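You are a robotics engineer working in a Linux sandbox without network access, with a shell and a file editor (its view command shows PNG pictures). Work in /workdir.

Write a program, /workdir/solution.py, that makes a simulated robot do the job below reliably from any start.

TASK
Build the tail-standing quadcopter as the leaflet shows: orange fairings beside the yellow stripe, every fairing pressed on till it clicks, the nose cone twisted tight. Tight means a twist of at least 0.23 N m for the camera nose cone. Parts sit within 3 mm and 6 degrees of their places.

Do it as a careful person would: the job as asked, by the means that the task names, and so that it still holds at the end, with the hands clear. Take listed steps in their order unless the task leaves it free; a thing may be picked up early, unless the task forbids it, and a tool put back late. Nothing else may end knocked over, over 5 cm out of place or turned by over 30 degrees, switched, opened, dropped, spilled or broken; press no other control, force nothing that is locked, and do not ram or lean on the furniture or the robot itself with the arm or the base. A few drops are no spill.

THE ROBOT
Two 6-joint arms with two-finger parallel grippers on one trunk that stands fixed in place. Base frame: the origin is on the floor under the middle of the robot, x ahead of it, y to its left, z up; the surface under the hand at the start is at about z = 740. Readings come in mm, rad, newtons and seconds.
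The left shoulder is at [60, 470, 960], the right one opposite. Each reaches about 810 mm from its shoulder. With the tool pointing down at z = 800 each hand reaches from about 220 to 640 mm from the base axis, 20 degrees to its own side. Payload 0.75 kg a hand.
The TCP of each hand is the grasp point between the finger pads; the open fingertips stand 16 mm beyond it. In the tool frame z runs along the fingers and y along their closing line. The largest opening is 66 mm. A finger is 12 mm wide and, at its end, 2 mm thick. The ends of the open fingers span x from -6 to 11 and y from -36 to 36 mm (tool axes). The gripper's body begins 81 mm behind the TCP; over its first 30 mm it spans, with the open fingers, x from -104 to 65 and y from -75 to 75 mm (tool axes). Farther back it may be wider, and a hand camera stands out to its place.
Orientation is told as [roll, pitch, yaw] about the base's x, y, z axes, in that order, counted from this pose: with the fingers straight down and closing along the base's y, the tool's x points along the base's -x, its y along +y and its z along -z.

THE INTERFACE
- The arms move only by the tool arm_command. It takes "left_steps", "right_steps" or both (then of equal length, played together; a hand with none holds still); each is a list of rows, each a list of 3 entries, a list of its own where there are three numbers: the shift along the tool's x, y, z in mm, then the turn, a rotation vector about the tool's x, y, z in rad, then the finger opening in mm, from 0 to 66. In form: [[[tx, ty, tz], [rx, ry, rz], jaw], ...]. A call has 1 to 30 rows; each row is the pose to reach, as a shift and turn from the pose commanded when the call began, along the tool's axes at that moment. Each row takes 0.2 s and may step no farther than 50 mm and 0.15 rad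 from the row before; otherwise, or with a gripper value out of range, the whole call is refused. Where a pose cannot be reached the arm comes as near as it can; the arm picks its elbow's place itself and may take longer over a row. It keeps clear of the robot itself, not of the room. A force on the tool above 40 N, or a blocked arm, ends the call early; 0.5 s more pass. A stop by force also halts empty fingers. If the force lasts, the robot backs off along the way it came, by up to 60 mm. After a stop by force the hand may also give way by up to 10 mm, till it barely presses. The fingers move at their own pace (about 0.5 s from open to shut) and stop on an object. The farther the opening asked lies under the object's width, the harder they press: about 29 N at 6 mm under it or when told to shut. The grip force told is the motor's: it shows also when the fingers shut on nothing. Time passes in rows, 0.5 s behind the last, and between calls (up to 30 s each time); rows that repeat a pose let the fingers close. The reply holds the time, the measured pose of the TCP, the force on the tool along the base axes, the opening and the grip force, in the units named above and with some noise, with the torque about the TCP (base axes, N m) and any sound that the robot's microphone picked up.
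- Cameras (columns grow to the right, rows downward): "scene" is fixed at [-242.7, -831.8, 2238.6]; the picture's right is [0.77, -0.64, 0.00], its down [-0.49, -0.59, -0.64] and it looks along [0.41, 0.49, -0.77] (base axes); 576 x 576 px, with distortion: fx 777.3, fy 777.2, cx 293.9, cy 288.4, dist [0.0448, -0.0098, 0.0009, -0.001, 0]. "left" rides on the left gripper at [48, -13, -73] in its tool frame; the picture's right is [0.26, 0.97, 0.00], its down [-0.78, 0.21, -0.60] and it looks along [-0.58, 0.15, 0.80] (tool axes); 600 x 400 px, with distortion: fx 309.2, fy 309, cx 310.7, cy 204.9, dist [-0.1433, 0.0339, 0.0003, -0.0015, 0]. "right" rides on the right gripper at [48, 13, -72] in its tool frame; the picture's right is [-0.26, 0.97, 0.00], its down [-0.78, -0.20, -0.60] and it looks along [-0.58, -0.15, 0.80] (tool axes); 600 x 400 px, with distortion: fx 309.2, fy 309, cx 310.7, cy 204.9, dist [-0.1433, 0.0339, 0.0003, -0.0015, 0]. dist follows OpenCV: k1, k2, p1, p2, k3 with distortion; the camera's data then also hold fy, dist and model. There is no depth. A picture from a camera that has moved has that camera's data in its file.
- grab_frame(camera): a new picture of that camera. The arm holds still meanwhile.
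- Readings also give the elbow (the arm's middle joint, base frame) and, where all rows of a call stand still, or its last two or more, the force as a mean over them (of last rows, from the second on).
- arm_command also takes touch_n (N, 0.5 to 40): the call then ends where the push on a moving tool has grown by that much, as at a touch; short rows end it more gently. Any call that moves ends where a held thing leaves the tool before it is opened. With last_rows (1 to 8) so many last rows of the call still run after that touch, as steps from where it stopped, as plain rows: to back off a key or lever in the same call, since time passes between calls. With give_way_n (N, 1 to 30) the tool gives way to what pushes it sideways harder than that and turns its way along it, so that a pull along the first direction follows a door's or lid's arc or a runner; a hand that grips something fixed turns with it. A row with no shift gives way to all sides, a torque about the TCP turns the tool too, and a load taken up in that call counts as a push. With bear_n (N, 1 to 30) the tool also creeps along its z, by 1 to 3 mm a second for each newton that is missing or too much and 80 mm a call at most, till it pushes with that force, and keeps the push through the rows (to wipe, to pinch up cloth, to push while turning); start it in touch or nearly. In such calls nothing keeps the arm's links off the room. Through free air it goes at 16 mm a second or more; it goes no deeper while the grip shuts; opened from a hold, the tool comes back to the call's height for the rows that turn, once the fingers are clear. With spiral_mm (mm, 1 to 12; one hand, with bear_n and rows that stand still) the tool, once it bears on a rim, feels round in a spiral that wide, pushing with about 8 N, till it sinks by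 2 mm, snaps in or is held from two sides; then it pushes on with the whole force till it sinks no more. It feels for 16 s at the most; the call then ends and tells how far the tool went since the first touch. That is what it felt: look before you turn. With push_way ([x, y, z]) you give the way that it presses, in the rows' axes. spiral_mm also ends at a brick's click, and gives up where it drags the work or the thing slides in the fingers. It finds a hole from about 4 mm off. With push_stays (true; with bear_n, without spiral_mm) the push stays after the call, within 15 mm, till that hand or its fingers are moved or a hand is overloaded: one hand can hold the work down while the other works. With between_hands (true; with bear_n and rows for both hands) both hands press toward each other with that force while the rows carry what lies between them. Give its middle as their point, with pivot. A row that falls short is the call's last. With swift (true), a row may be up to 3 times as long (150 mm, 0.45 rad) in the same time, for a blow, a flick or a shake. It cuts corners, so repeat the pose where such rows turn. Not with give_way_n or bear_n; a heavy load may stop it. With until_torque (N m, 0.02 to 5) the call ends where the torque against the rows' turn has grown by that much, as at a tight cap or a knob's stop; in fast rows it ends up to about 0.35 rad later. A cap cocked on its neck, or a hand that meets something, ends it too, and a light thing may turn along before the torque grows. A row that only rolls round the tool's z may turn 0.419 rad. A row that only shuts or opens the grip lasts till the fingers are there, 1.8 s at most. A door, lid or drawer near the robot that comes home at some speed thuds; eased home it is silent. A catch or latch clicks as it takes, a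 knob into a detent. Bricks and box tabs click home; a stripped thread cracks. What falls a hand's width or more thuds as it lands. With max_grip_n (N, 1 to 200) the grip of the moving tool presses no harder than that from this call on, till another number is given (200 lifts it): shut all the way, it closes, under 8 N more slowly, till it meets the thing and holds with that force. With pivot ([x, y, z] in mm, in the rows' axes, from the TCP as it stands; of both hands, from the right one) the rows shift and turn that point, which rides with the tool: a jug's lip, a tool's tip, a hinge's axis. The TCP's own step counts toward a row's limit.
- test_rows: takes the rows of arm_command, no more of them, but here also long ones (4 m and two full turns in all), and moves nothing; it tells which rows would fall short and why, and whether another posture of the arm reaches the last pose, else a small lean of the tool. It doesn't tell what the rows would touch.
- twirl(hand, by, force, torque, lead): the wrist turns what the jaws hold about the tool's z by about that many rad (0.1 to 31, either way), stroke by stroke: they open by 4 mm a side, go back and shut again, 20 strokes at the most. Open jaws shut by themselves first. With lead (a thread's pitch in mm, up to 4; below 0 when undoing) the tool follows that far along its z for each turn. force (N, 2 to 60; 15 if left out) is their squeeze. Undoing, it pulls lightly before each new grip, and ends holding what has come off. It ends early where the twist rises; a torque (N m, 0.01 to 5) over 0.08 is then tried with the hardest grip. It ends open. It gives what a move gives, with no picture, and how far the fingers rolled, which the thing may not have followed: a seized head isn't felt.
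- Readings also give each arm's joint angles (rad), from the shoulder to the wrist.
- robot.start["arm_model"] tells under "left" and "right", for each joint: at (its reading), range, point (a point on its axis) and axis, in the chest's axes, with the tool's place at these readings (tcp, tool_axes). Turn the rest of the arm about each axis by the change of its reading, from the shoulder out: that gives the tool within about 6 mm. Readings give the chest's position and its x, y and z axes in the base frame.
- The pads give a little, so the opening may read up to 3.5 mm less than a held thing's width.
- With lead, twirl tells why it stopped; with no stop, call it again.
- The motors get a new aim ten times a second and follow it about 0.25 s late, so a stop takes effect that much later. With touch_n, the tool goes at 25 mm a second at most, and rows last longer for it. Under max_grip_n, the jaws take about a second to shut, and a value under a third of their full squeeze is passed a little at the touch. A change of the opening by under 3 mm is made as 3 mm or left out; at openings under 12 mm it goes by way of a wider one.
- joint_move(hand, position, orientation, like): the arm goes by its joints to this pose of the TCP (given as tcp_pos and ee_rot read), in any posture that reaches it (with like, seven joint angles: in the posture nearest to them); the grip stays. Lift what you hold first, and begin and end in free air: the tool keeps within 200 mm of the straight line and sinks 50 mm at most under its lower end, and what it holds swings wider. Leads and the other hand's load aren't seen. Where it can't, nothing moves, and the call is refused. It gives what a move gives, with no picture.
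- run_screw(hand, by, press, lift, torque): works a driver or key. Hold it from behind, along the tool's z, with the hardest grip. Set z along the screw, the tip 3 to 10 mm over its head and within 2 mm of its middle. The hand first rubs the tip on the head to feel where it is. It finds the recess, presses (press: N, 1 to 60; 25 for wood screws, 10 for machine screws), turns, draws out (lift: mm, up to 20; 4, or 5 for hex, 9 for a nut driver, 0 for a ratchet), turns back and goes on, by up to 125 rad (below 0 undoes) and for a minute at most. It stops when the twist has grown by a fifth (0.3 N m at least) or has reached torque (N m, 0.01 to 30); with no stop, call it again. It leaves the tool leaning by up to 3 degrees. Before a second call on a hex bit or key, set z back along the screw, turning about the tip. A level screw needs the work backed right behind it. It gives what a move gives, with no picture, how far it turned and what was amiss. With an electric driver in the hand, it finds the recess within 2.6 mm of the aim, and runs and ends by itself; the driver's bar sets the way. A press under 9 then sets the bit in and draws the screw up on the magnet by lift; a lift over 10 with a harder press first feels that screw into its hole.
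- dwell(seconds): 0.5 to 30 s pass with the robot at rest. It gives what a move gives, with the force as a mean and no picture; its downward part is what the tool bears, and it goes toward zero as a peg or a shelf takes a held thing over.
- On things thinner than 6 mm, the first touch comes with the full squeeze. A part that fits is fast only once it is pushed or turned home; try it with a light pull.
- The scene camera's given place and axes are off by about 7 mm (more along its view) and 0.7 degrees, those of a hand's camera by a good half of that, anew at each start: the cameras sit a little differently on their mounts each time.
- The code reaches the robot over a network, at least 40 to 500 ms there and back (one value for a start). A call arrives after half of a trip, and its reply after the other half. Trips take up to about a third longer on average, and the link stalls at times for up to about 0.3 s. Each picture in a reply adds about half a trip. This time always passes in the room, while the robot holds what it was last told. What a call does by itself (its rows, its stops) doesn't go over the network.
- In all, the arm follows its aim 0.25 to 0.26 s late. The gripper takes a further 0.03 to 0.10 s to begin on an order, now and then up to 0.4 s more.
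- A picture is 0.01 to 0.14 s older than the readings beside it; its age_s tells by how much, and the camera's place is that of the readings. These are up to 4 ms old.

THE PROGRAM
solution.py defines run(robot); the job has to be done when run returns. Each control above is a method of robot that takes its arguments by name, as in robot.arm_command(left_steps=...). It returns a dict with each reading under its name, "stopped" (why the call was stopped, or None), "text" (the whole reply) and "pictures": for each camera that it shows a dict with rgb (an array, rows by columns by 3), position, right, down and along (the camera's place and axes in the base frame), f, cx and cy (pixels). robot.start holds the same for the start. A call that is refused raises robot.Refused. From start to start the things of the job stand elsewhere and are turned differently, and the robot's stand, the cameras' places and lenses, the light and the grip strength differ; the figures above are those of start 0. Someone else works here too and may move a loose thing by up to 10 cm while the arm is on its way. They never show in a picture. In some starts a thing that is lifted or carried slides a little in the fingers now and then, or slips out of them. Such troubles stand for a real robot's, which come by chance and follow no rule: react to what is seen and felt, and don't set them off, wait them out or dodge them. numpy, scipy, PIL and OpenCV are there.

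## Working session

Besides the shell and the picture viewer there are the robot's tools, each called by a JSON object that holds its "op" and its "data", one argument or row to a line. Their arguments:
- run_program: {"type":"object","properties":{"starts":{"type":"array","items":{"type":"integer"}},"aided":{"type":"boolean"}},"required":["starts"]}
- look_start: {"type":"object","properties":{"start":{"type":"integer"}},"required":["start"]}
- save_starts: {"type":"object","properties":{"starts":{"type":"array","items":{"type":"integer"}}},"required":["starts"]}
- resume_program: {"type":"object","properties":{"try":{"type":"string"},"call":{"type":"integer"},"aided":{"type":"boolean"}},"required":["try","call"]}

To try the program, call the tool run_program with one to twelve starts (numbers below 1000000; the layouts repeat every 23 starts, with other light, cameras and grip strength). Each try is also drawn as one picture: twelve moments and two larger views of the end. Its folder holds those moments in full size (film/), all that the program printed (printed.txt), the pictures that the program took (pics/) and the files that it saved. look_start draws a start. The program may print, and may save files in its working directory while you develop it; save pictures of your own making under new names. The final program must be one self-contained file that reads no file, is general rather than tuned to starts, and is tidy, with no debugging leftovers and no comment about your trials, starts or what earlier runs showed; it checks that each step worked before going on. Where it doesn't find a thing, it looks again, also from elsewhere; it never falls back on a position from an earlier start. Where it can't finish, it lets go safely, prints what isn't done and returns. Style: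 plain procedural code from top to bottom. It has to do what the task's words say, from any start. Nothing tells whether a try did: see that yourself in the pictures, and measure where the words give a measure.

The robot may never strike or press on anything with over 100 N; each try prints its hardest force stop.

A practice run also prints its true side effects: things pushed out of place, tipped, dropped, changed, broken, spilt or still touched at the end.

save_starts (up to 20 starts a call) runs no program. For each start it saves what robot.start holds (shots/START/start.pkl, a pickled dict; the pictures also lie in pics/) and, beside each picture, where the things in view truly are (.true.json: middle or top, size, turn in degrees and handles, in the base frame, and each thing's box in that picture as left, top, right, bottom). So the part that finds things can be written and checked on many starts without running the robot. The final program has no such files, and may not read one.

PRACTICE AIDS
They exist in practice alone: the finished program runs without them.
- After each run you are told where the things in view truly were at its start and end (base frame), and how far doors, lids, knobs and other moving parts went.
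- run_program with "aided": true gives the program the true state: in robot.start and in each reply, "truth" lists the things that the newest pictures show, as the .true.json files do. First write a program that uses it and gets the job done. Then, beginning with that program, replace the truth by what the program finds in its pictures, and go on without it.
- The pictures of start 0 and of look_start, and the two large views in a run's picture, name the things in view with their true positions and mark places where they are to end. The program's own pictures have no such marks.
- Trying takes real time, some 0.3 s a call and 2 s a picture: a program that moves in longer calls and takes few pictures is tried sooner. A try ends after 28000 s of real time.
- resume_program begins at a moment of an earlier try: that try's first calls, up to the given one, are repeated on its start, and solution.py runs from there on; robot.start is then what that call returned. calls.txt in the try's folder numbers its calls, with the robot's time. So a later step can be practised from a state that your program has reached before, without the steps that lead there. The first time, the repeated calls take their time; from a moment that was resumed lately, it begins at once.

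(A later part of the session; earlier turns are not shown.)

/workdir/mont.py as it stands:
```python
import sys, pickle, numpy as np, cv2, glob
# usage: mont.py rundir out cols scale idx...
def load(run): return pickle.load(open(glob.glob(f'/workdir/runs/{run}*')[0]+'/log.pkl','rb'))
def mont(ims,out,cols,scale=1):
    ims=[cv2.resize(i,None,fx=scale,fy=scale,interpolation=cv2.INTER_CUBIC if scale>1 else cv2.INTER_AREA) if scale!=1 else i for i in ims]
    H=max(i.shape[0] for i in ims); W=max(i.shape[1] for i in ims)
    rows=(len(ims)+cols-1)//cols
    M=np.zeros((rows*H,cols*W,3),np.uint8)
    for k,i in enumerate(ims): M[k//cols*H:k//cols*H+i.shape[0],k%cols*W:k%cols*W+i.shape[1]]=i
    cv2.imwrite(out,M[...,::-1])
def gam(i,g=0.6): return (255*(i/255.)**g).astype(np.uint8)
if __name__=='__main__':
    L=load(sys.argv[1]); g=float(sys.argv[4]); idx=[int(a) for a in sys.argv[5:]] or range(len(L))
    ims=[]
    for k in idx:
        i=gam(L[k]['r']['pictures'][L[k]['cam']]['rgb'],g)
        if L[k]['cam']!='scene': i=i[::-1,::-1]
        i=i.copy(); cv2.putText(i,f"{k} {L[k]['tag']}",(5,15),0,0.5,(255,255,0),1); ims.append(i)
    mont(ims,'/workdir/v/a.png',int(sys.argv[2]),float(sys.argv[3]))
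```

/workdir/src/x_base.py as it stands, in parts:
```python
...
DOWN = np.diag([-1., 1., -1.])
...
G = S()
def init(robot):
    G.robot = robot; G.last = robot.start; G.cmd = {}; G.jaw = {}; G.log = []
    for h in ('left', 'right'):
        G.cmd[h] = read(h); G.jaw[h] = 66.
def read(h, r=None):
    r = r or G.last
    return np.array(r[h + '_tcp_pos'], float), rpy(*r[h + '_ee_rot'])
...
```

View /workdir/runs/004_start0/film.png

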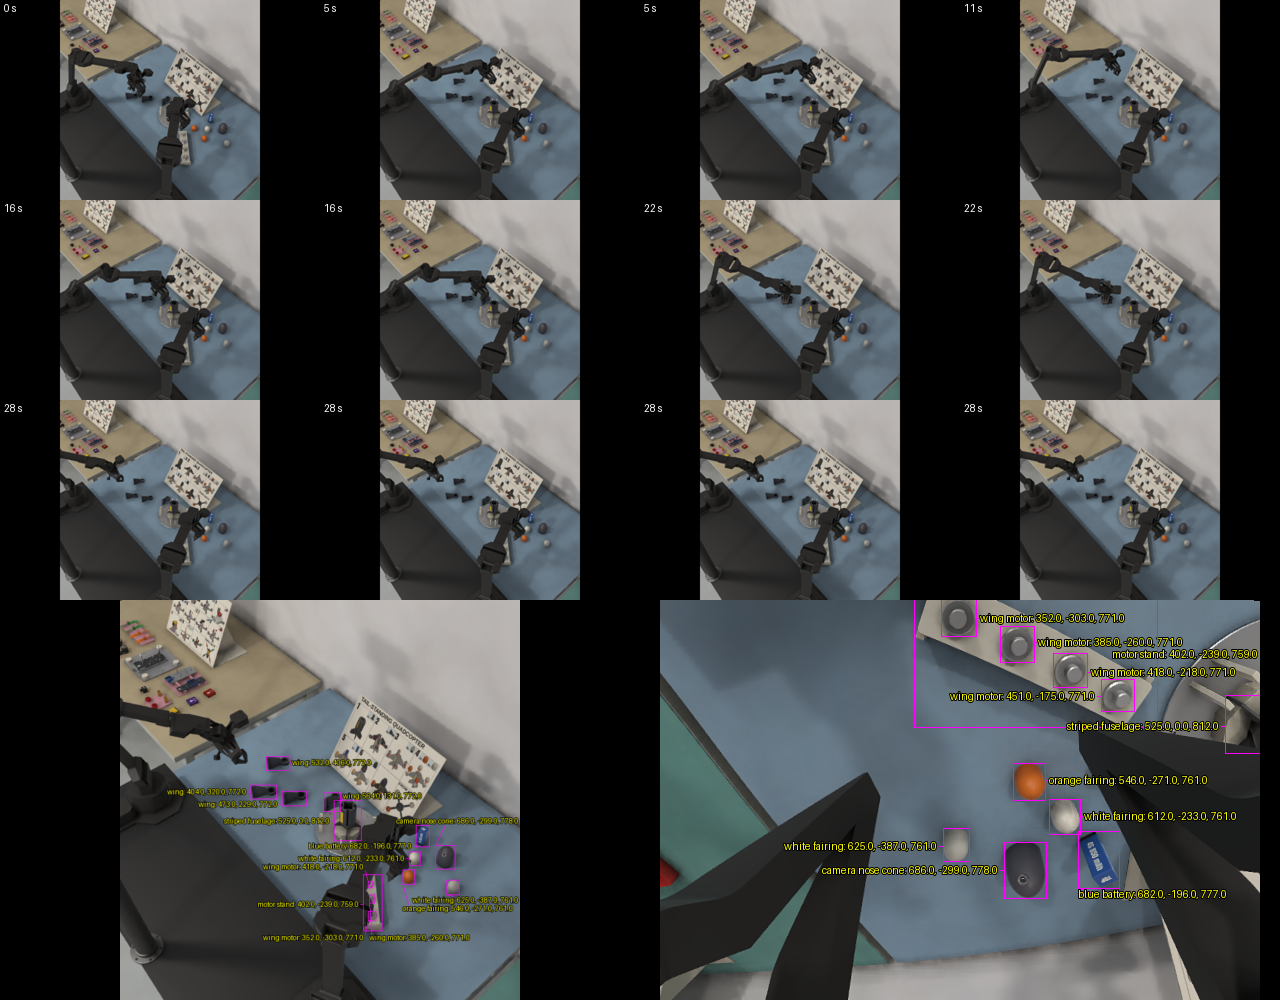

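```bash
cd /workdir; cat > src/x_kin.py <<'EOF'
SH = {'left': np.array([60., 470., 960.]), 'right': np.array([60., -470., 960.])}
L1, L2, L3, BETA = 305.85, 300., 199.75, 0.19595
def Rz(a): return Rot.from_rotvec([0, 0, a]).as_matrix()
def Ry(a): return Rot.from_rotvec([0, a, 0]).as_matrix()
def Rx(a): return Rot.from_rotvec([a, 0, 0]).as_matrix()
def fk(h, q):
    A = Rz(q[0]); F = A @ Ry(q[1] + q[2]); R = F @ Rz(q[3]) @ Ry(q[4]) @ Rz(q[5])
    return SH[h] + A @ Ry(q[1] + BETA)[:, 2] * L1 + F[:, 2] * L2 + R[:, 2] * L3, R
def ik(h, p, R):
    W = np.asarray(p) - L3 * R[:, 2] - SH[h]
    a = np.arctan2(W[1], W[0]); r = np.hypot(W[0], W[1]); d = np.linalg.norm(W)
    if d > 604: return None
    e = np.arccos((d * d - L1 * L1 - L2 * L2) / (2 * L1 * L2))
    up = np.arctan2(r, W[2]) - np.arctan2(L2 * np.sin(e), L1 + L2 * np.cos(e))
    q2 = up - BETA; q4 = e + BETA
    M = (Rz(a) @ Ry(q2 + q4)).T @ R
    q = np.array([a, q2, q4, np.arctan2(M[1, 2], M[0, 2]), np.arccos(np.clip(M[2, 2], -1, 1)), np.arctan2(M[2, 1], -M[2, 0])])
    if q[1] > 1.22 or q[4] > 2.19 or abs(q[3]) > 3.04 or abs(q[5]) > 3.04: return None
    return q
def qread(h, r=None):
    q = np.array((r or G.last)[h + '_joint angles'])[[0, 1, 3, 4, 5, 6]]
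    return q * np.array([-1, 1, 1, -1, 1, -1]) if h == 'left' else q
def lean(az, ln, roll=0.): return Rz(np.radians(az)) @ Ry(-np.radians(ln)) @ DOWN @ Rz(np.radians(roll))
def path(h, poses, jaw=None, **kw):
    if jaw is not None: G.jaw[h] = jaw
    for i in range(0, len(poses), 30):
        p0, R0 = G.cmd[h]
        rows = [[list(R0.T @ (p - p0)), list(Rot.from_matrix(R0.T @ R).as_rotvec()), G.jaw[h]] for p, R in poses[i:i + 30]]
        G.last = G.robot.arm_command(**{h + '_steps': rows}, **kw)
        G.cmd[h] = poses[i:i + 30][-1]
        G.mlog.append(dict(h=h, cmd=G.cmd[h], r={k: v for k, v in G.last.items() if k not in ('truth', 'pictures')}))
        ex = [l for l in G.last['text'].split('\n') if not l.startswith(('left', 'right', 'chest', 'clock'))]
        if ex or G.last['stopped']: print('   !!', G.last['stopped'], ex)
def jmove(h, p, R, jaw=None):
    q0 = ik(h, *G.cmd[h]); q1 = ik(h, p, R)
    if q1 is None: print('unreachable', h, p); return False
    n = 1
    while True:
        P = [fk(h, q0 + (q1 - q0) * k / n) for k in range(n + 1)]
        if all(np.linalg.norm(a[0] - b[0]) < 45 and Rot.from_matrix(a[1].T @ b[1]).magnitude() < 0.14 for a, b in zip(P, P[1:])): break
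        n += 1
    for i in range(1, n + 1, 20): path(h, P[i:i + 20], jaw)
    return True
def snap(c, tag=''):
    r = G.robot.grab_frame(camera=c)
    G.log.append(dict(tag=tag, cam=c, r=r, state={k: v for k, v in G.last.items() if k not in ('truth', 'pictures', 'arm_model')}))
    return r['pictures'][c]
G.mlog = []
def dump():
    pickle.dump(G.log, open('log.pkl', 'wb')); pickle.dump(G.mlog, open('mlog.pkl', 'wb'))
def view(h, target, az, ln, roll, dist, tag, up=0.):
    """camera looks through the point between the fingers at target, dist beyond the TCP"""
    R = lean(az, ln, roll); c = np.array([48, -13 if h == 'left' else 13, -73.])
    d = np.array([0, 0, 12. + up]) - c; d /= np.linalg.norm(d)
    p = np.array(target) - R @ (c + d * dist)
    if jmove(h, p, R): snap(h, tag); print(tag, len(G.log) - 1, p)
EOF
cat > src/e2.py <<'EOF'
def run(robot):
    init(robot)
    t0 = time.time()
    jmove('right', [380, -330, 1000], lean(20, 0))
    F = np.array([525, 0, 877.])
    h = 'left'
    jmove(h, [430, 100, 980], lean(-45, 10))
    for az, ln, ro, d in [(-45, 0, 0, 150), (-45, 10, 0, 125), (-45, 25, 0, 130), (-20, 15, 0, 135), (-80, 10, 0, 135), (-45, 15, 50, 135), (-45, 25, 100, 135), (-45, 35, 150, 135), (-45, 38, 168, 125), (-45, 42, 168, 180)]:
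        view(h, F, az, ln, ro, d, 'fus')
    jmove(h, [470, 60, 1000], lean(-45, 30, 80))
    jmove(h, [470, 60, 960], lean(-45, 30, 0))
    # step response
    p, R = np.array([500, 25, 950.]), lean(-45, 35)
    jmove(h, p, R)
    for ax in ([0.707, -0.707, 0], [0.707, 0.707, 0], [0, 0, 1]):
        for s in [1, 2, 3, 4, 5, 6, 7, 8, 7, 6, 5, 4, 3, 2, 1, 0, -1, -2, -3, -4, -2, 0]:
            path(h, [(p + s * np.array(ax), R)]); print(ax, s, (read(h)[0] - p) @ Rz(-np.pi / 4), np.degrees(Rot.from_matrix(read(h)[1] @ R.T).as_rotvec()) @ Rz(-np.pi / 4), np.array(G.last['left_wrist_force']) @ Rz(-np.pi / 4))
        G.last = robot.dwell(seconds=3); print('dwell', (read(h)[0] - p) @ Rz(-np.pi / 4))
    jmove(h, [430, 200, 960], lean(-30, 10))
    W = np.array([404, 320, 775.])
    for az, ln, ro, d in [(-17, -25, 0, 150), (-17, 0, 0, 150), (-60, 0, 0, 150), (-107, 0, 0, 150), (-107, 25, 0, 170), (-107, -25, 0, 150), (-150, 0, 0, 150), (-60, 0, 0, 190), (30, 0, 0, 150), (73, 0, 0, 150), (73, 25, 0, 170), (110, 0, 0, 150)]:
        view(h, W, az, ln, ro, d, 'wing')
    jmove(h, [330, 300, 1000], lean(-30, 0))
    h = 'right'
    for az, ln, ro, d in [(45, 0, 0, 150), (45, 20, 0, 130), (0, 10, 0, 140), (45, 35, -150, 135), (45, 38, -168, 125), (45, 25, -90, 140)]:
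        view(h, F, az, ln, ro, d, 'fus')
    jmove(h, [400, -200, 980], lean(40, 10))
    for az, ln, ro, d in [(-38, -20, 0, 140), (-38, 10, 0, 140), (-38, 45, 0, 150), (0, 30, 0, 150)]:
        view(h, [385, -260, 785], az, ln, ro, d, 'motor')
    jmove(h, [450, -280, 900], lean(20, 10))
    for az, ln, ro, d in [(20, -10, 0, 140), (10, 30, 0, 140)]:
        view(h, [546, -271, 765], az, ln, ro, d, 'fair')
    jmove(h, [550, -300, 900], lean(20, 20))
    view(h, [686, -299, 790], 10, 20, 0, 160, 'cone')
    view(h, [686, -299, 790], 0, 45, 0, 160, 'cone')
    view(h, [682, -196, 790], 25, 25, 0, 150, 'batt')
    jmove(h, [550, -300, 950], lean(20, 20))
    r = robot.arm_command(right_steps=[[[-30 * k, 0, 0], [0, 0, 0], 66] for k in range(1, 6)]); print(r['text'])
    print(robot.test_rows(right_steps=[[[0, 0, 0], [0, 0, 0], 66], [[-300, 0, 0], [0, 0, 0], 66]])['text'])
    dump(); print(time.time() - t0)
EOF
cat src/x_base.py src/x_kin.py src/e2.py > solution.py
```

```text
(no output)
```

{"op": "run_program", "data": {
  "starts": [0],
  "aided": true
}}

```text
start 0: the program ran to its end; ended at 148 s after 144 calls; force stops 0; side effects: none; picture: runs/005_start0/film.png
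truly, at the start (base frame, mm): wing middle [564.0, 131.0, 772.0], turned 19.0 degrees; wing motor middle [451.0, -175.0, 771.0], turned -38.0 degrees; wing middle [473.0, 229.0, 772.0], turned -7.0 degrees; wing motor middle [418.0, -218.0, 771.0], turned -38.0 degrees; wing middle [404.0, 320.0, 772.0], turned -17.0 degrees; wing motor middle [385.0, -260.0, 771.0], turned -38.0 degrees; wing middle [532.0, 406.0, 772.0], turned -8.0 degrees; wing motor middle [352.0, -303.0, 771.0], turned -38.0 degrees; blue battery middle [682.0, -196.0, 777.0], turned -67.0 degrees; white fairing middle [612.0, -233.0, 761.0], turned 1.0 degrees; white fairing middle [625.0, -387.0, 761.0], turned -30.0 degrees; orange fairing middle [551.0, -174.0, 761.0], turned 14.0 degrees; orange fairing middle [546.0, -271.0, 761.0], turned 6.0 degrees; camera nose cone middle [686.0, -299.0, 778.0], turned -77.0 degrees; motor stand middle [402.0, -239.0, 759.0], turned -128.0 degrees; striped fuselage middle [525.0, 0.0, 812.0], turned -90.0 degrees
truly, at the end (base frame, mm): wing middle [564.0, 131.0, 772.0], turned 19.0 degrees; wing motor middle [451.0, -175.0, 771.0], turned -38.0 degrees; wing middle [473.0, 229.0, 772.0], turned -7.0 degrees; wing middle [404.0, 320.0, 772.0], turned -17.0 degrees; wing middle [532.0, 406.0, 772.0], turned -8.0 degrees; blue battery middle [682.0, -196.0, 777.0], turned -67.0 degrees; white fairing middle [612.0, -233.0, 761.0], turned 1.0 degrees; white fairing middle [625.0, -387.0, 761.0], turned -30.0 degrees; orange fairing middle [551.0, -174.0, 761.0], turned 14.0 degrees; orange fairing middle [548.0, -274.0, 761.0], turned 4.0 degrees; camera nose cone middle [686.0, -299.0, 778.0], turned -77.0 degrees; motor stand middle [402.0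, -239.0, 759.0], turned -128.0 degrees; striped fuselage middle [525.0, 0.0, 812.0], turned -90.0 degrees; leaflet middle [769.0, 76.0, 873.0], turned -92.0 degrees
1  0.01] [7.92 0.14 1.8 ]
[0, 0, 1] 0 [-0.28 -0.85 -1.7 ] [-0.09  0.51  0.01] [ 3.46 -0.07  1.4 ]
[0, 0, 1] -1 [ 0.14 -0.85 -1.4 ] [-0.09  0.28  0.07] [ 4.95 -0.71  2.2 ]
[0, 0, 1] -2 [ 0.   -0.57 -2.8 ] [-0.09  0.28  0.07] [ 7.64 -0.42  2.1 ]
[0, 0, 1] -3 [ 0.   -0.57 -3.5 ] [-0.09  0.28  0.07] [ 6.79 -0.14  2.1 ]
[0, 0, 1] -4 [ 0.   -0.57 -3.6 ] [-0.09  0.28  0.07] [ 0.85 -0.57  1.5 ]
[0, 0, 1] -2 [-0.07 -0.49 -3.6 ] [-0.09  0.28  0.07] [ 4.1  -0.71  0.4 ]
[0, 0, 1] 0 [-1.13 -0.71 -4.4 ] [-0.1   0.79  0.07] [-6.22 -0.   -1.2 ]
dwell [-0.99 -0.71 -4.  ]
wing 6 [403.07 313.17 836.79]
wing 7 [378.   320.84 831.47]
wing 8 [385.55 338.35 831.47]
wing 9 [404.84 346.   831.47]
wing 10 [413.32 382.77 827.09]
wing 11 [397.17 320.93 836.79]
wing 12 [422.35 338.45 831.47]
wing 13 [371.23 352.59 866.  ]
wing 14 [385.65 301.55 831.47]
wing 15 [403.16 294.   831.47]
wing 16 [394.68 257.23 827.09]
wing 17 [418.98 298.73 831.47]
unreachable right [502.43 -12.95 933.47]
fus 18 [502.37 -16.75 908.59]
unreachable right [496.76   5.48 920.6 ]
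fus 19 [524.13 -19.36 920.11]
fus 20 [520.77 -12.87 911.83]
fus 21 [521.5  -32.12 918.04]
motor 22 [ 386.28 -254.05  836.88]
motor 23 [ 366.12 -238.3   828.6 ]
motor 24 [ 343.73 -219.12  807.17]
motor 25 [ 335.02 -253.2   821.35]
fair 26 [ 533.2  -269.82  815.63]
fair 27 [ 504.23 -272.8   796.31]
cone 28 [ 634.91 -299.76  840.92]
cone 29 [ 618.76 -290.88  814.83]
batt 30 [ 636.87 -209.54  830.57]
clock: 147.9
left_tcp_pos: [329.0, 299.7, 999.7]
left_ee_rot: [-0.003, 0.0, -0.517]
left_wrist_force: [2.9, -1.4, -0.2]
left_moment: [-0.02, -0.01, 0.08]
left_gripper_width: 66.0
left_grasp_force: 0.1
left_joint angles: [0.562, -0.112, 0.0, 1.902, 0.003, 1.353, 0.044]
left_elbow: [82.0, 456.0, 1264.8]
right_tcp_pos: [655.8, -260.7, 990.8]
right_ee_rot: [0.009, -0.345, 0.351]
right_wrist_force: [-11.9, -3.7, -1.7]
right_moment: [0.1, -0.05, 0.13]
right_gripper_width: 66.0
right_grasp_force: 0.1
right_joint angles: [0.333, 0.948, 0.0, 0.312, 0.014, 1.538, -0.017]
right_elbow: [322.9, -379.1, 1087.2]
right hand out of reach, approached as far as the arm can: row 5 (row 5: the arm is stretched; short by 30.0 mm and 0.0 rad)
right joints allow a turn about the tool's z of: [2.967, -2.967]
chest position: [-0.1, 0.1, 960.0]
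chest axes: [[1.0, 0.0, 0.0], [0.0, 1.0, 0.0], [0.0, 0.0, 1.0]]
right hand would fall short: row 2 (row 2: the arm is stretched; short by 300.0 mm and 0.0 rad; no clear posture reaches the last pose from here)
140.58017444610596
```

```bash
cd /workdir; cut -c1-250 runs/005_start0/printed.txt | grep -v -E '^(left|right|chest)'
```

```text
unreachable left [502.43  12.95 933.47]
unreachable left [509.24  10.81 909.12]
fus 0 [500.49  18.62 906.04]
unreachable left [496.61   5.2  914.43]
unreachable left [515.9   23.87 916.77]
fus 1 [514.15  25.75 915.12]
fus 2 [523.92  27.06 915.75]
fus 3 [524.13  19.36 920.11]
fus 4 [520.77  12.87 911.83]
fus 5 [518.56  33.01 962.72]
[0.707, -0.707, 0] 1 [-1.84  2.55 -0.8 ] [-0.    0.51  0.14] [-13.08  -0.07  -0.8 ]
[0.707, -0.707, 0] 2 [-0.07  2.33 -0.2 ] [-0.    0.34  0.08] [-14.07   1.2   -0.6 ]
[0.707, -0.707, 0] 3 [0.57 2.26 0.  ] [-0.    0.39  0.08] [-13.79   0.78  -2.1 ]
[0.707, -0.707, 0] 4 [ 1.84  2.55 -0.2 ] [-0.    0.39  0.08] [-13.44   0.14  -1.1 ]
[0.707, -0.707, 0] 5 [ 2.4   2.55 -0.2 ] [-0.    0.39  0.08] [-14.21  -0.07  -1.3 ]
[0.707, -0.707, 0] 6 [ 4.31  2.05 -0.2 ] [-0.    0.34  0.08] [-14.21   0.35  -2.2 ]
[0.707, -0.707, 0] 7 [ 4.38  1.98 -0.2 ] [-0.    0.34  0.08] [-13.79   0.07  -1.3 ]
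[0.707, -0.707, 0] 8 [ 5.52  2.12 -0.1 ] [-0.    0.34  0.08] [-14.14   1.56  -1.3 ]
[0.707, -0.707, 0] 7 [ 5.66  2.12 -0.1 ] [-0.    0.34  0.08] [-9.76  1.7  -0.4 ]
[0.707, -0.707, 0] 6 [ 5.73  2.05 -0.1 ] [-0.    0.34  0.08] [-1.27  1.13  0.5 ]
[0.707, -0.707, 0] 5 [ 5.87  2.05 -0.2 ] [-0.    0.22  0.08] [6.15 0.78 1.3 ]
[0.707, -0.707, 0] 4 [ 5.09  1.84 -2.  ] [-0.    0.39  0.08] [8.91 0.14 1.5 ]
[0.707, -0.707, 0] 3 [ 3.89  1.77 -4.7 ] [-0.    0.68  0.08] [10.32 -0.14  0.9 ]
[0.707, -0.707, 0] 2 [ 2.55  1.7  -7.4 ] [-0.    1.02  0.08] [14.14  0.57  0.2 ]
[0.707, -0.707, 0] 1 [  1.41   1.84 -10.2 ] [-0.    1.2   0.08] [14.85  1.84 -0.2 ]
[0.707, -0.707, 0] 0 [ -0.21   1.63 -12.3 ] [-0.    1.42  0.08] [15.98  0.71  0.  ]
[0.707, -0.707, 0] -1 [ -0.49   1.63 -12.2 ] [-0.    1.31  0.08] [16.4   0.71  0.1 ]
[0.707, -0.707, 0] -2 [ -1.84   1.56 -12.1 ] [-0.    1.31  0.08] [17.32  1.34 -1.  ]
[0.707, -0.707, 0] -3 [ -2.12   1.56 -12.  ] [-0.    1.31  0.08] [15.98  0.99 -1.6 ]
[0.707, -0.707, 0] -4 [ -3.54   1.7  -11.7 ] [-0.    1.31  0.08] [16.48  0.21 -0.6 ]
[0.707, -0.707, 0] -2 [ -3.61   1.63 -11.6 ] [-0.    1.31  0.02] [ 2.33  1.2  -3.2 ]
[0.707, -0.707, 0] 0 [-2.62  1.48 -8.8 ] [-0.    1.2   0.02] [-5.66  0.71 -3.3 ]
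dwell [-2.12  1.41 -7.9 ]
[0.707, 0.707, 0] 1 [-2.05  1.34 -7.8 ] [-0.    1.08  0.02] [-7.28 -0.35 -3.1 ]
[0.707, 0.707, 0] 2 [-1.98  1.41 -7.6 ] [-0.    1.08  0.02] [-6.01  0.07 -2.5 ]
[0.707, 0.707, 0] 3 [-1.91  1.2  -7.4 ] [-0.1   1.14  0.02] [-5.94 -1.41 -3.7 ]
[0.707, 0.707, 0] 4 [-1.91  0.92 -7.1 ] [-0.09  1.02 -0.16] [-5.16 -0.78 -1.9 ]
[0.707, 0.707, 0] 5 [-1.84  1.41 -6.9 ] [-0.09  1.02 -0.04] [-5.16  0.21 -3.2 ]
[0.707, 0.707, 0] 6 [-1.77  2.9  -6.8 ] [-0.09  1.02 -0.16] [-1.7  -1.84 -1.7 ]
[0.707, 0.707, 0] 7 [-1.84  3.25 -6.7 ] [-0.09  1.02 -0.16] [ 4.1  -0.42 -0.3 ]
[0.707, 0.707, 0] 8 [-1.77  5.16 -6.6 ] [ 0.    1.02 -0.09] [-2.69 -1.56 -2.  ]
[0.707, 0.707, 0] 7 [-1.7   5.23 -6.5 ] [ 0.    1.02 -0.09] [-7.28 -0.07 -2.9 ]
[0.707, 0.707, 0] 6 [-1.7   5.23 -6.3 ] [ 0.    1.02 -0.09] [ 0.14  0.85 -0.8 ]
[0.707, 0.707, 0] 5 [-1.63  5.44 -6.2 ] [ 0.    0.91 -0.09] [-0.92  0.49 -0.7 ]
[0.707, 0.707, 0] 4 [-1.63  5.59 -6.1 ] [ 0.    0.91 -0.03] [-0.35  0.92 -1.1 ]
[0.707, 0.707, 0] 3 [-1.41  5.8  -5.9 ] [-0.    0.91  0.14] [-2.26  0.99 -0.4 ]
[0.707, 0.707, 0] 2 [-1.48  4.88 -5.7 ] [-0.    0.91  0.14] [-2.76  0.64 -1.8 ]
[0.707, 0.707, 0] 1 [-1.27  3.82 -5.5 ] [-0.    0.91  0.14] [-2.97  0.71 -1.6 ]
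[0.707, 0.707, 0] 0 [-1.27  2.97 -5.5 ] [-0.    0.91  0.14] [-4.45  0.64 -2.1 ]
[0.707, 0.707, 0] -1 [-1.41  1.84 -5.3 ] [-0.    0.79  0.08] [-4.53  0.85 -2.  ]
[0.707, 0.707, 0] -2 [-1.34  0.92 -5.1 ] [-0.    0.91  0.08] [-5.44  0.21 -1.4 ]
[0.707, 0.707, 0] -3 [-1.34  0.07 -5.2 ] [-0.    0.79  0.14] [-3.39  0.85 -1.9 ]
[0.707, 0.707, 0] -4 [-1.06 -0.78 -4.9 ] [-0.    0.79  0.14] [-4.24  0.57 -0.3 ]
[0.707, 0.707, 0] -2 [-0.99 -0.85 -4.8 ] [-0.    0.79  0.14] [-2.55  0.57 -0.5 ]
[0.707, 0.707, 0] 0 [-0.99 -1.27 -4.7 ] [-0.09  0.79 -0.04] [-1.06 -0.92 -0.5 ]
dwell [-0.85 -1.13 -4.4 ]
[0, 0, 1] 1 [-1.13 -1.13 -4.5 ] [-0.1   0.91  0.02] [-4.45 -0.64 -3.3 ]
[0, 0, 1] 2 [-1.34 -1.06 -4.5 ] [-0.1   0.91  0.02] [-3.61 -1.2  -2.5 ]
[0, 0, 1] 3 [-1.77 -1.06 -4.7 ] [-0.1   1.02  0.02] [-1.91 -0.64 -2.7 ]
[0, 0, 1] 4 [-1.77 -1.06 -3.8 ] [-0.1   1.08  0.02] [-6.01 -1.2  -3.1 ]
[0, 0, 1] 5 [-1.77 -1.06 -3.3 ] [-0.1   1.08  0.02] [-7.07 -0.28 -2.9 ]
[0, 0, 1] 6 [-1.48 -0.92 -2.2 ] [-0.1   1.08  0.02] [-6.22  0.28 -2.9 ]
[0, 0, 1] 7 [-1.63 -0.92 -2.  ] [-0.1   1.08  0.02] [ 0.71 -0.42 -2.2 ]
[0, 0, 1] 8 [-1.63 -0.92 -1.6 ] [-0.1   1.2   0.02] [-6.29 -0.07 -3.6 ]
[0, 0, 1] 7 [-1.2  -0.92 -1.2 ] [-0.1   1.14  0.02] [ 3.46  1.06 -0.2 ]
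[0, 0, 1] 6 [-0.99 -0.85 -0.7 ] [-0.1   1.02  0.02] [ 1.48 -0.21 -1.  ]
[0, 0, 1] 5 [-0.71 -0.85 -0.4 ] [-0.1   0.91  0.02] [ 1.48  0.49 -0.3 ]
[0, 0, 1] 4 [-0.21 -0.92 -0.1 ] [-0.09  0.68  0.01] [ 8.56 -0.07  0.9 ]
[0, 0, 1] 3 [-0.21 -0.92 -0.1 ] [-0.09  0.68  0.01] [ 5.3  -1.06  1.7 ]
[0, 0, 1] 2 [ 0.21 -0.92  0.2 ] [-0.09  0.51  0.01] [ 6.51 -0.57  1.5 ]
[0, 0, 1] 1 [-0.28 -0.85 -1.6 ] [-0.09  0.51  0.01] [7.92 0.14 1.8 ]
[0, 0, 1] 0 [-0.28 -0.85 -1.7 ] [-0.09  0.51  0.01] [ 3.46 -0.07  1.4 ]
[0, 0, 1] -1 [ 0.14 -0.85 -1.4 ] [-0.09  0.28  0.07] [ 4.95 -0.71  2.2 ]
[0, 0, 1] -2 [ 0.   -0.57 -2.8 ] [-0.09  0.28  0.07] [ 7.64 -0.42  2.1 ]
[0, 0, 1] -3 [ 0.   -0.57 -3.5 ] [-0.09  0.28  0.07] [ 6.79 -0.14  2.1 ]
[0, 0, 1] -4 [ 0.   -0.57 -3.6 ] [-0.09  0.28  0.07] [ 0.85 -0.57  1.5 ]
[0, 0, 1] -2 [-0.07 -0.49 -3.6 ] [-0.09  0.28  0.07] [ 4.1  -0.71  0.4 ]
[0, 0, 1] 0 [-1.13 -0.71 -4.4 ] [-0.1   0.79  0.07] [-6.22 -0.   -1.2 ]
dwell [-0.99 -0.71 -4.  ]
wing 6 [403.07 313.17 836.79]
wing 7 [378.   320.84 831.47]
wing 8 [385.55 338.35 831.47]
wing 9 [404.84 346.   831.47]
wing 10 [413.32 382.77 827.09]
wing 11 [397.17 320.93 836.79]
wing 12 [422.35 338.45 831.47]
wing 13 [371.23 352.59 866.  ]
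wing 14 [385.65 301.55 831.47]
wing 15 [403.16 294.   831.47]
wing 16 [394.68 257.23 827.09]
wing 17 [418.98 298.73 831.47]
unreachable right [502.43 -12.95 933.47]
fus 18 [502.37 -16.75 908.59]
unreachable right [496.76   5.48 920.6 ]
fus 19 [524.13 -19.36 920.11]
fus 20 [520.77 -12.87 911.83]
fus 21 [521.5  -32.12 918.04]
motor 22 [ 386.28 -254.05  836.88]
motor 23 [ 366.12 -238.3   828.6 ]
motor 24 [ 343.73 -219.12  807.17]
motor 25 [ 335.02 -253.2   821.35]
fair 26 [ 533.2  -269.82  815.63]
fair 27 [ 504.23 -272.8   796.31]
cone 28 [ 634.91 -299.76  840.92]
cone 29 [ 618.76 -290.88  814.83]
batt 30 [ 636.87 -209.54  830.57]
clock: 147.9
140.58017444610596
```

```bash
cd /workdir; cat > crop.py <<'EOF'
import sys
from mont import *
# crop.py run cols scale gamma cx cy w h idx...
L=load(sys.argv[1]); cols=int(sys.argv[2]); sc=float(sys.argv[3]); g=float(sys.argv[4]); cx,cy,w,h=map(int,sys.argv[5:9]); ims=[]
for k in map(int,sys.argv[9:]):
    i=gam(L[k]['r']['pictures'][L[k]['cam']]['rgb'],g)[::-1,::-1]
    i=cv2.resize(i[cy-h//2:cy+h//2,cx-w//2:cx+w//2],None,fx=sc,fy=sc,interpolation=cv2.INTER_CUBIC)
    cv2.putText(i,f"{k} {L[k]['tag']}",(5,15),0,0.5,(255,255,0),1); ims.append(i)
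mont(ims,'/workdir/v/a.png',cols)
EOF
python3 crop.py 005 3 2.3 0.5 290 255 260 260 0 1 2 3 4 20
```

```text
(no output)
```

View /workdir/v/a.png

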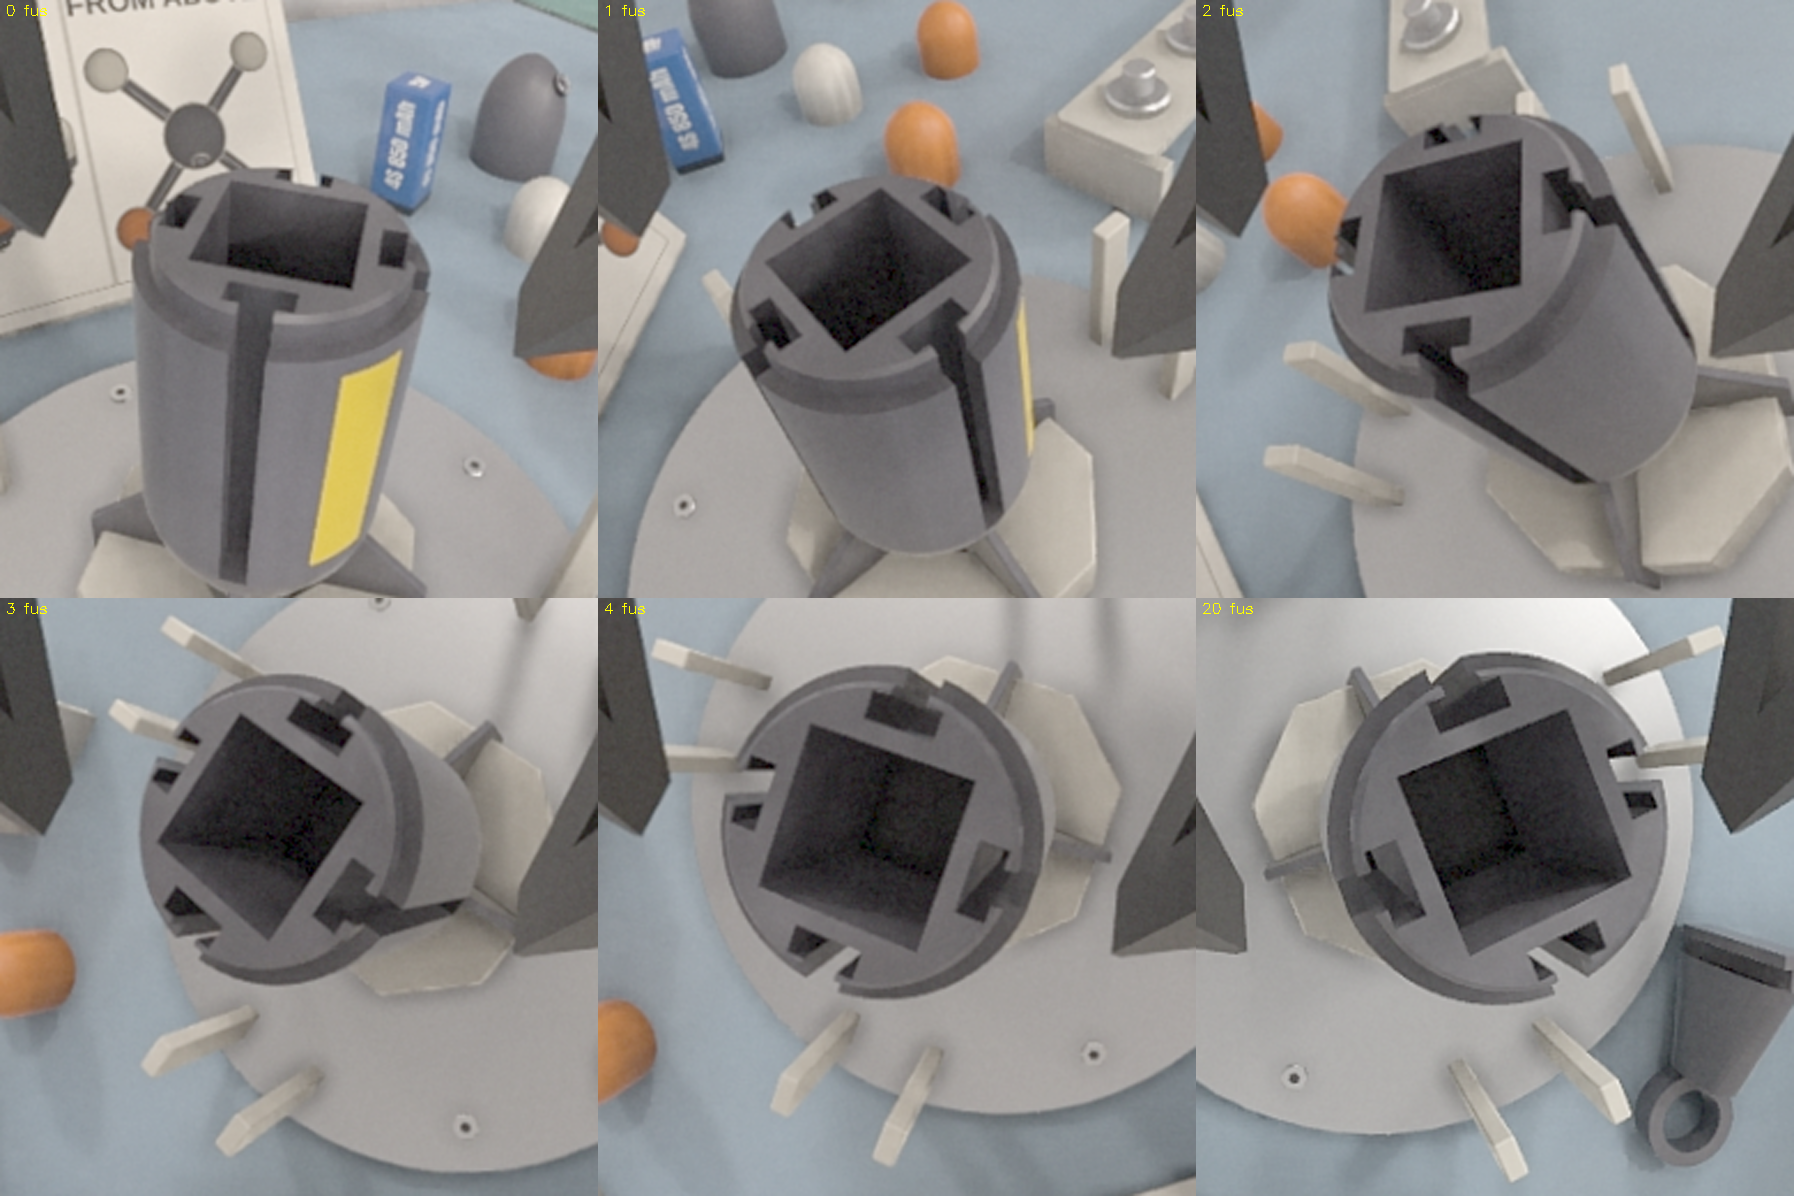

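```bash
cd /workdir; python3 crop.py 005 4 1.6 0.5 290 255 290 270 6 7 8 9 10 11 12 13 14 15 16 17; cp v/a.png v/b.png; python3 crop.py 005 3 2 0.8 290 255 290 270 22 23 24 25 26 27 28 29 30
```

```text
(no output)
```

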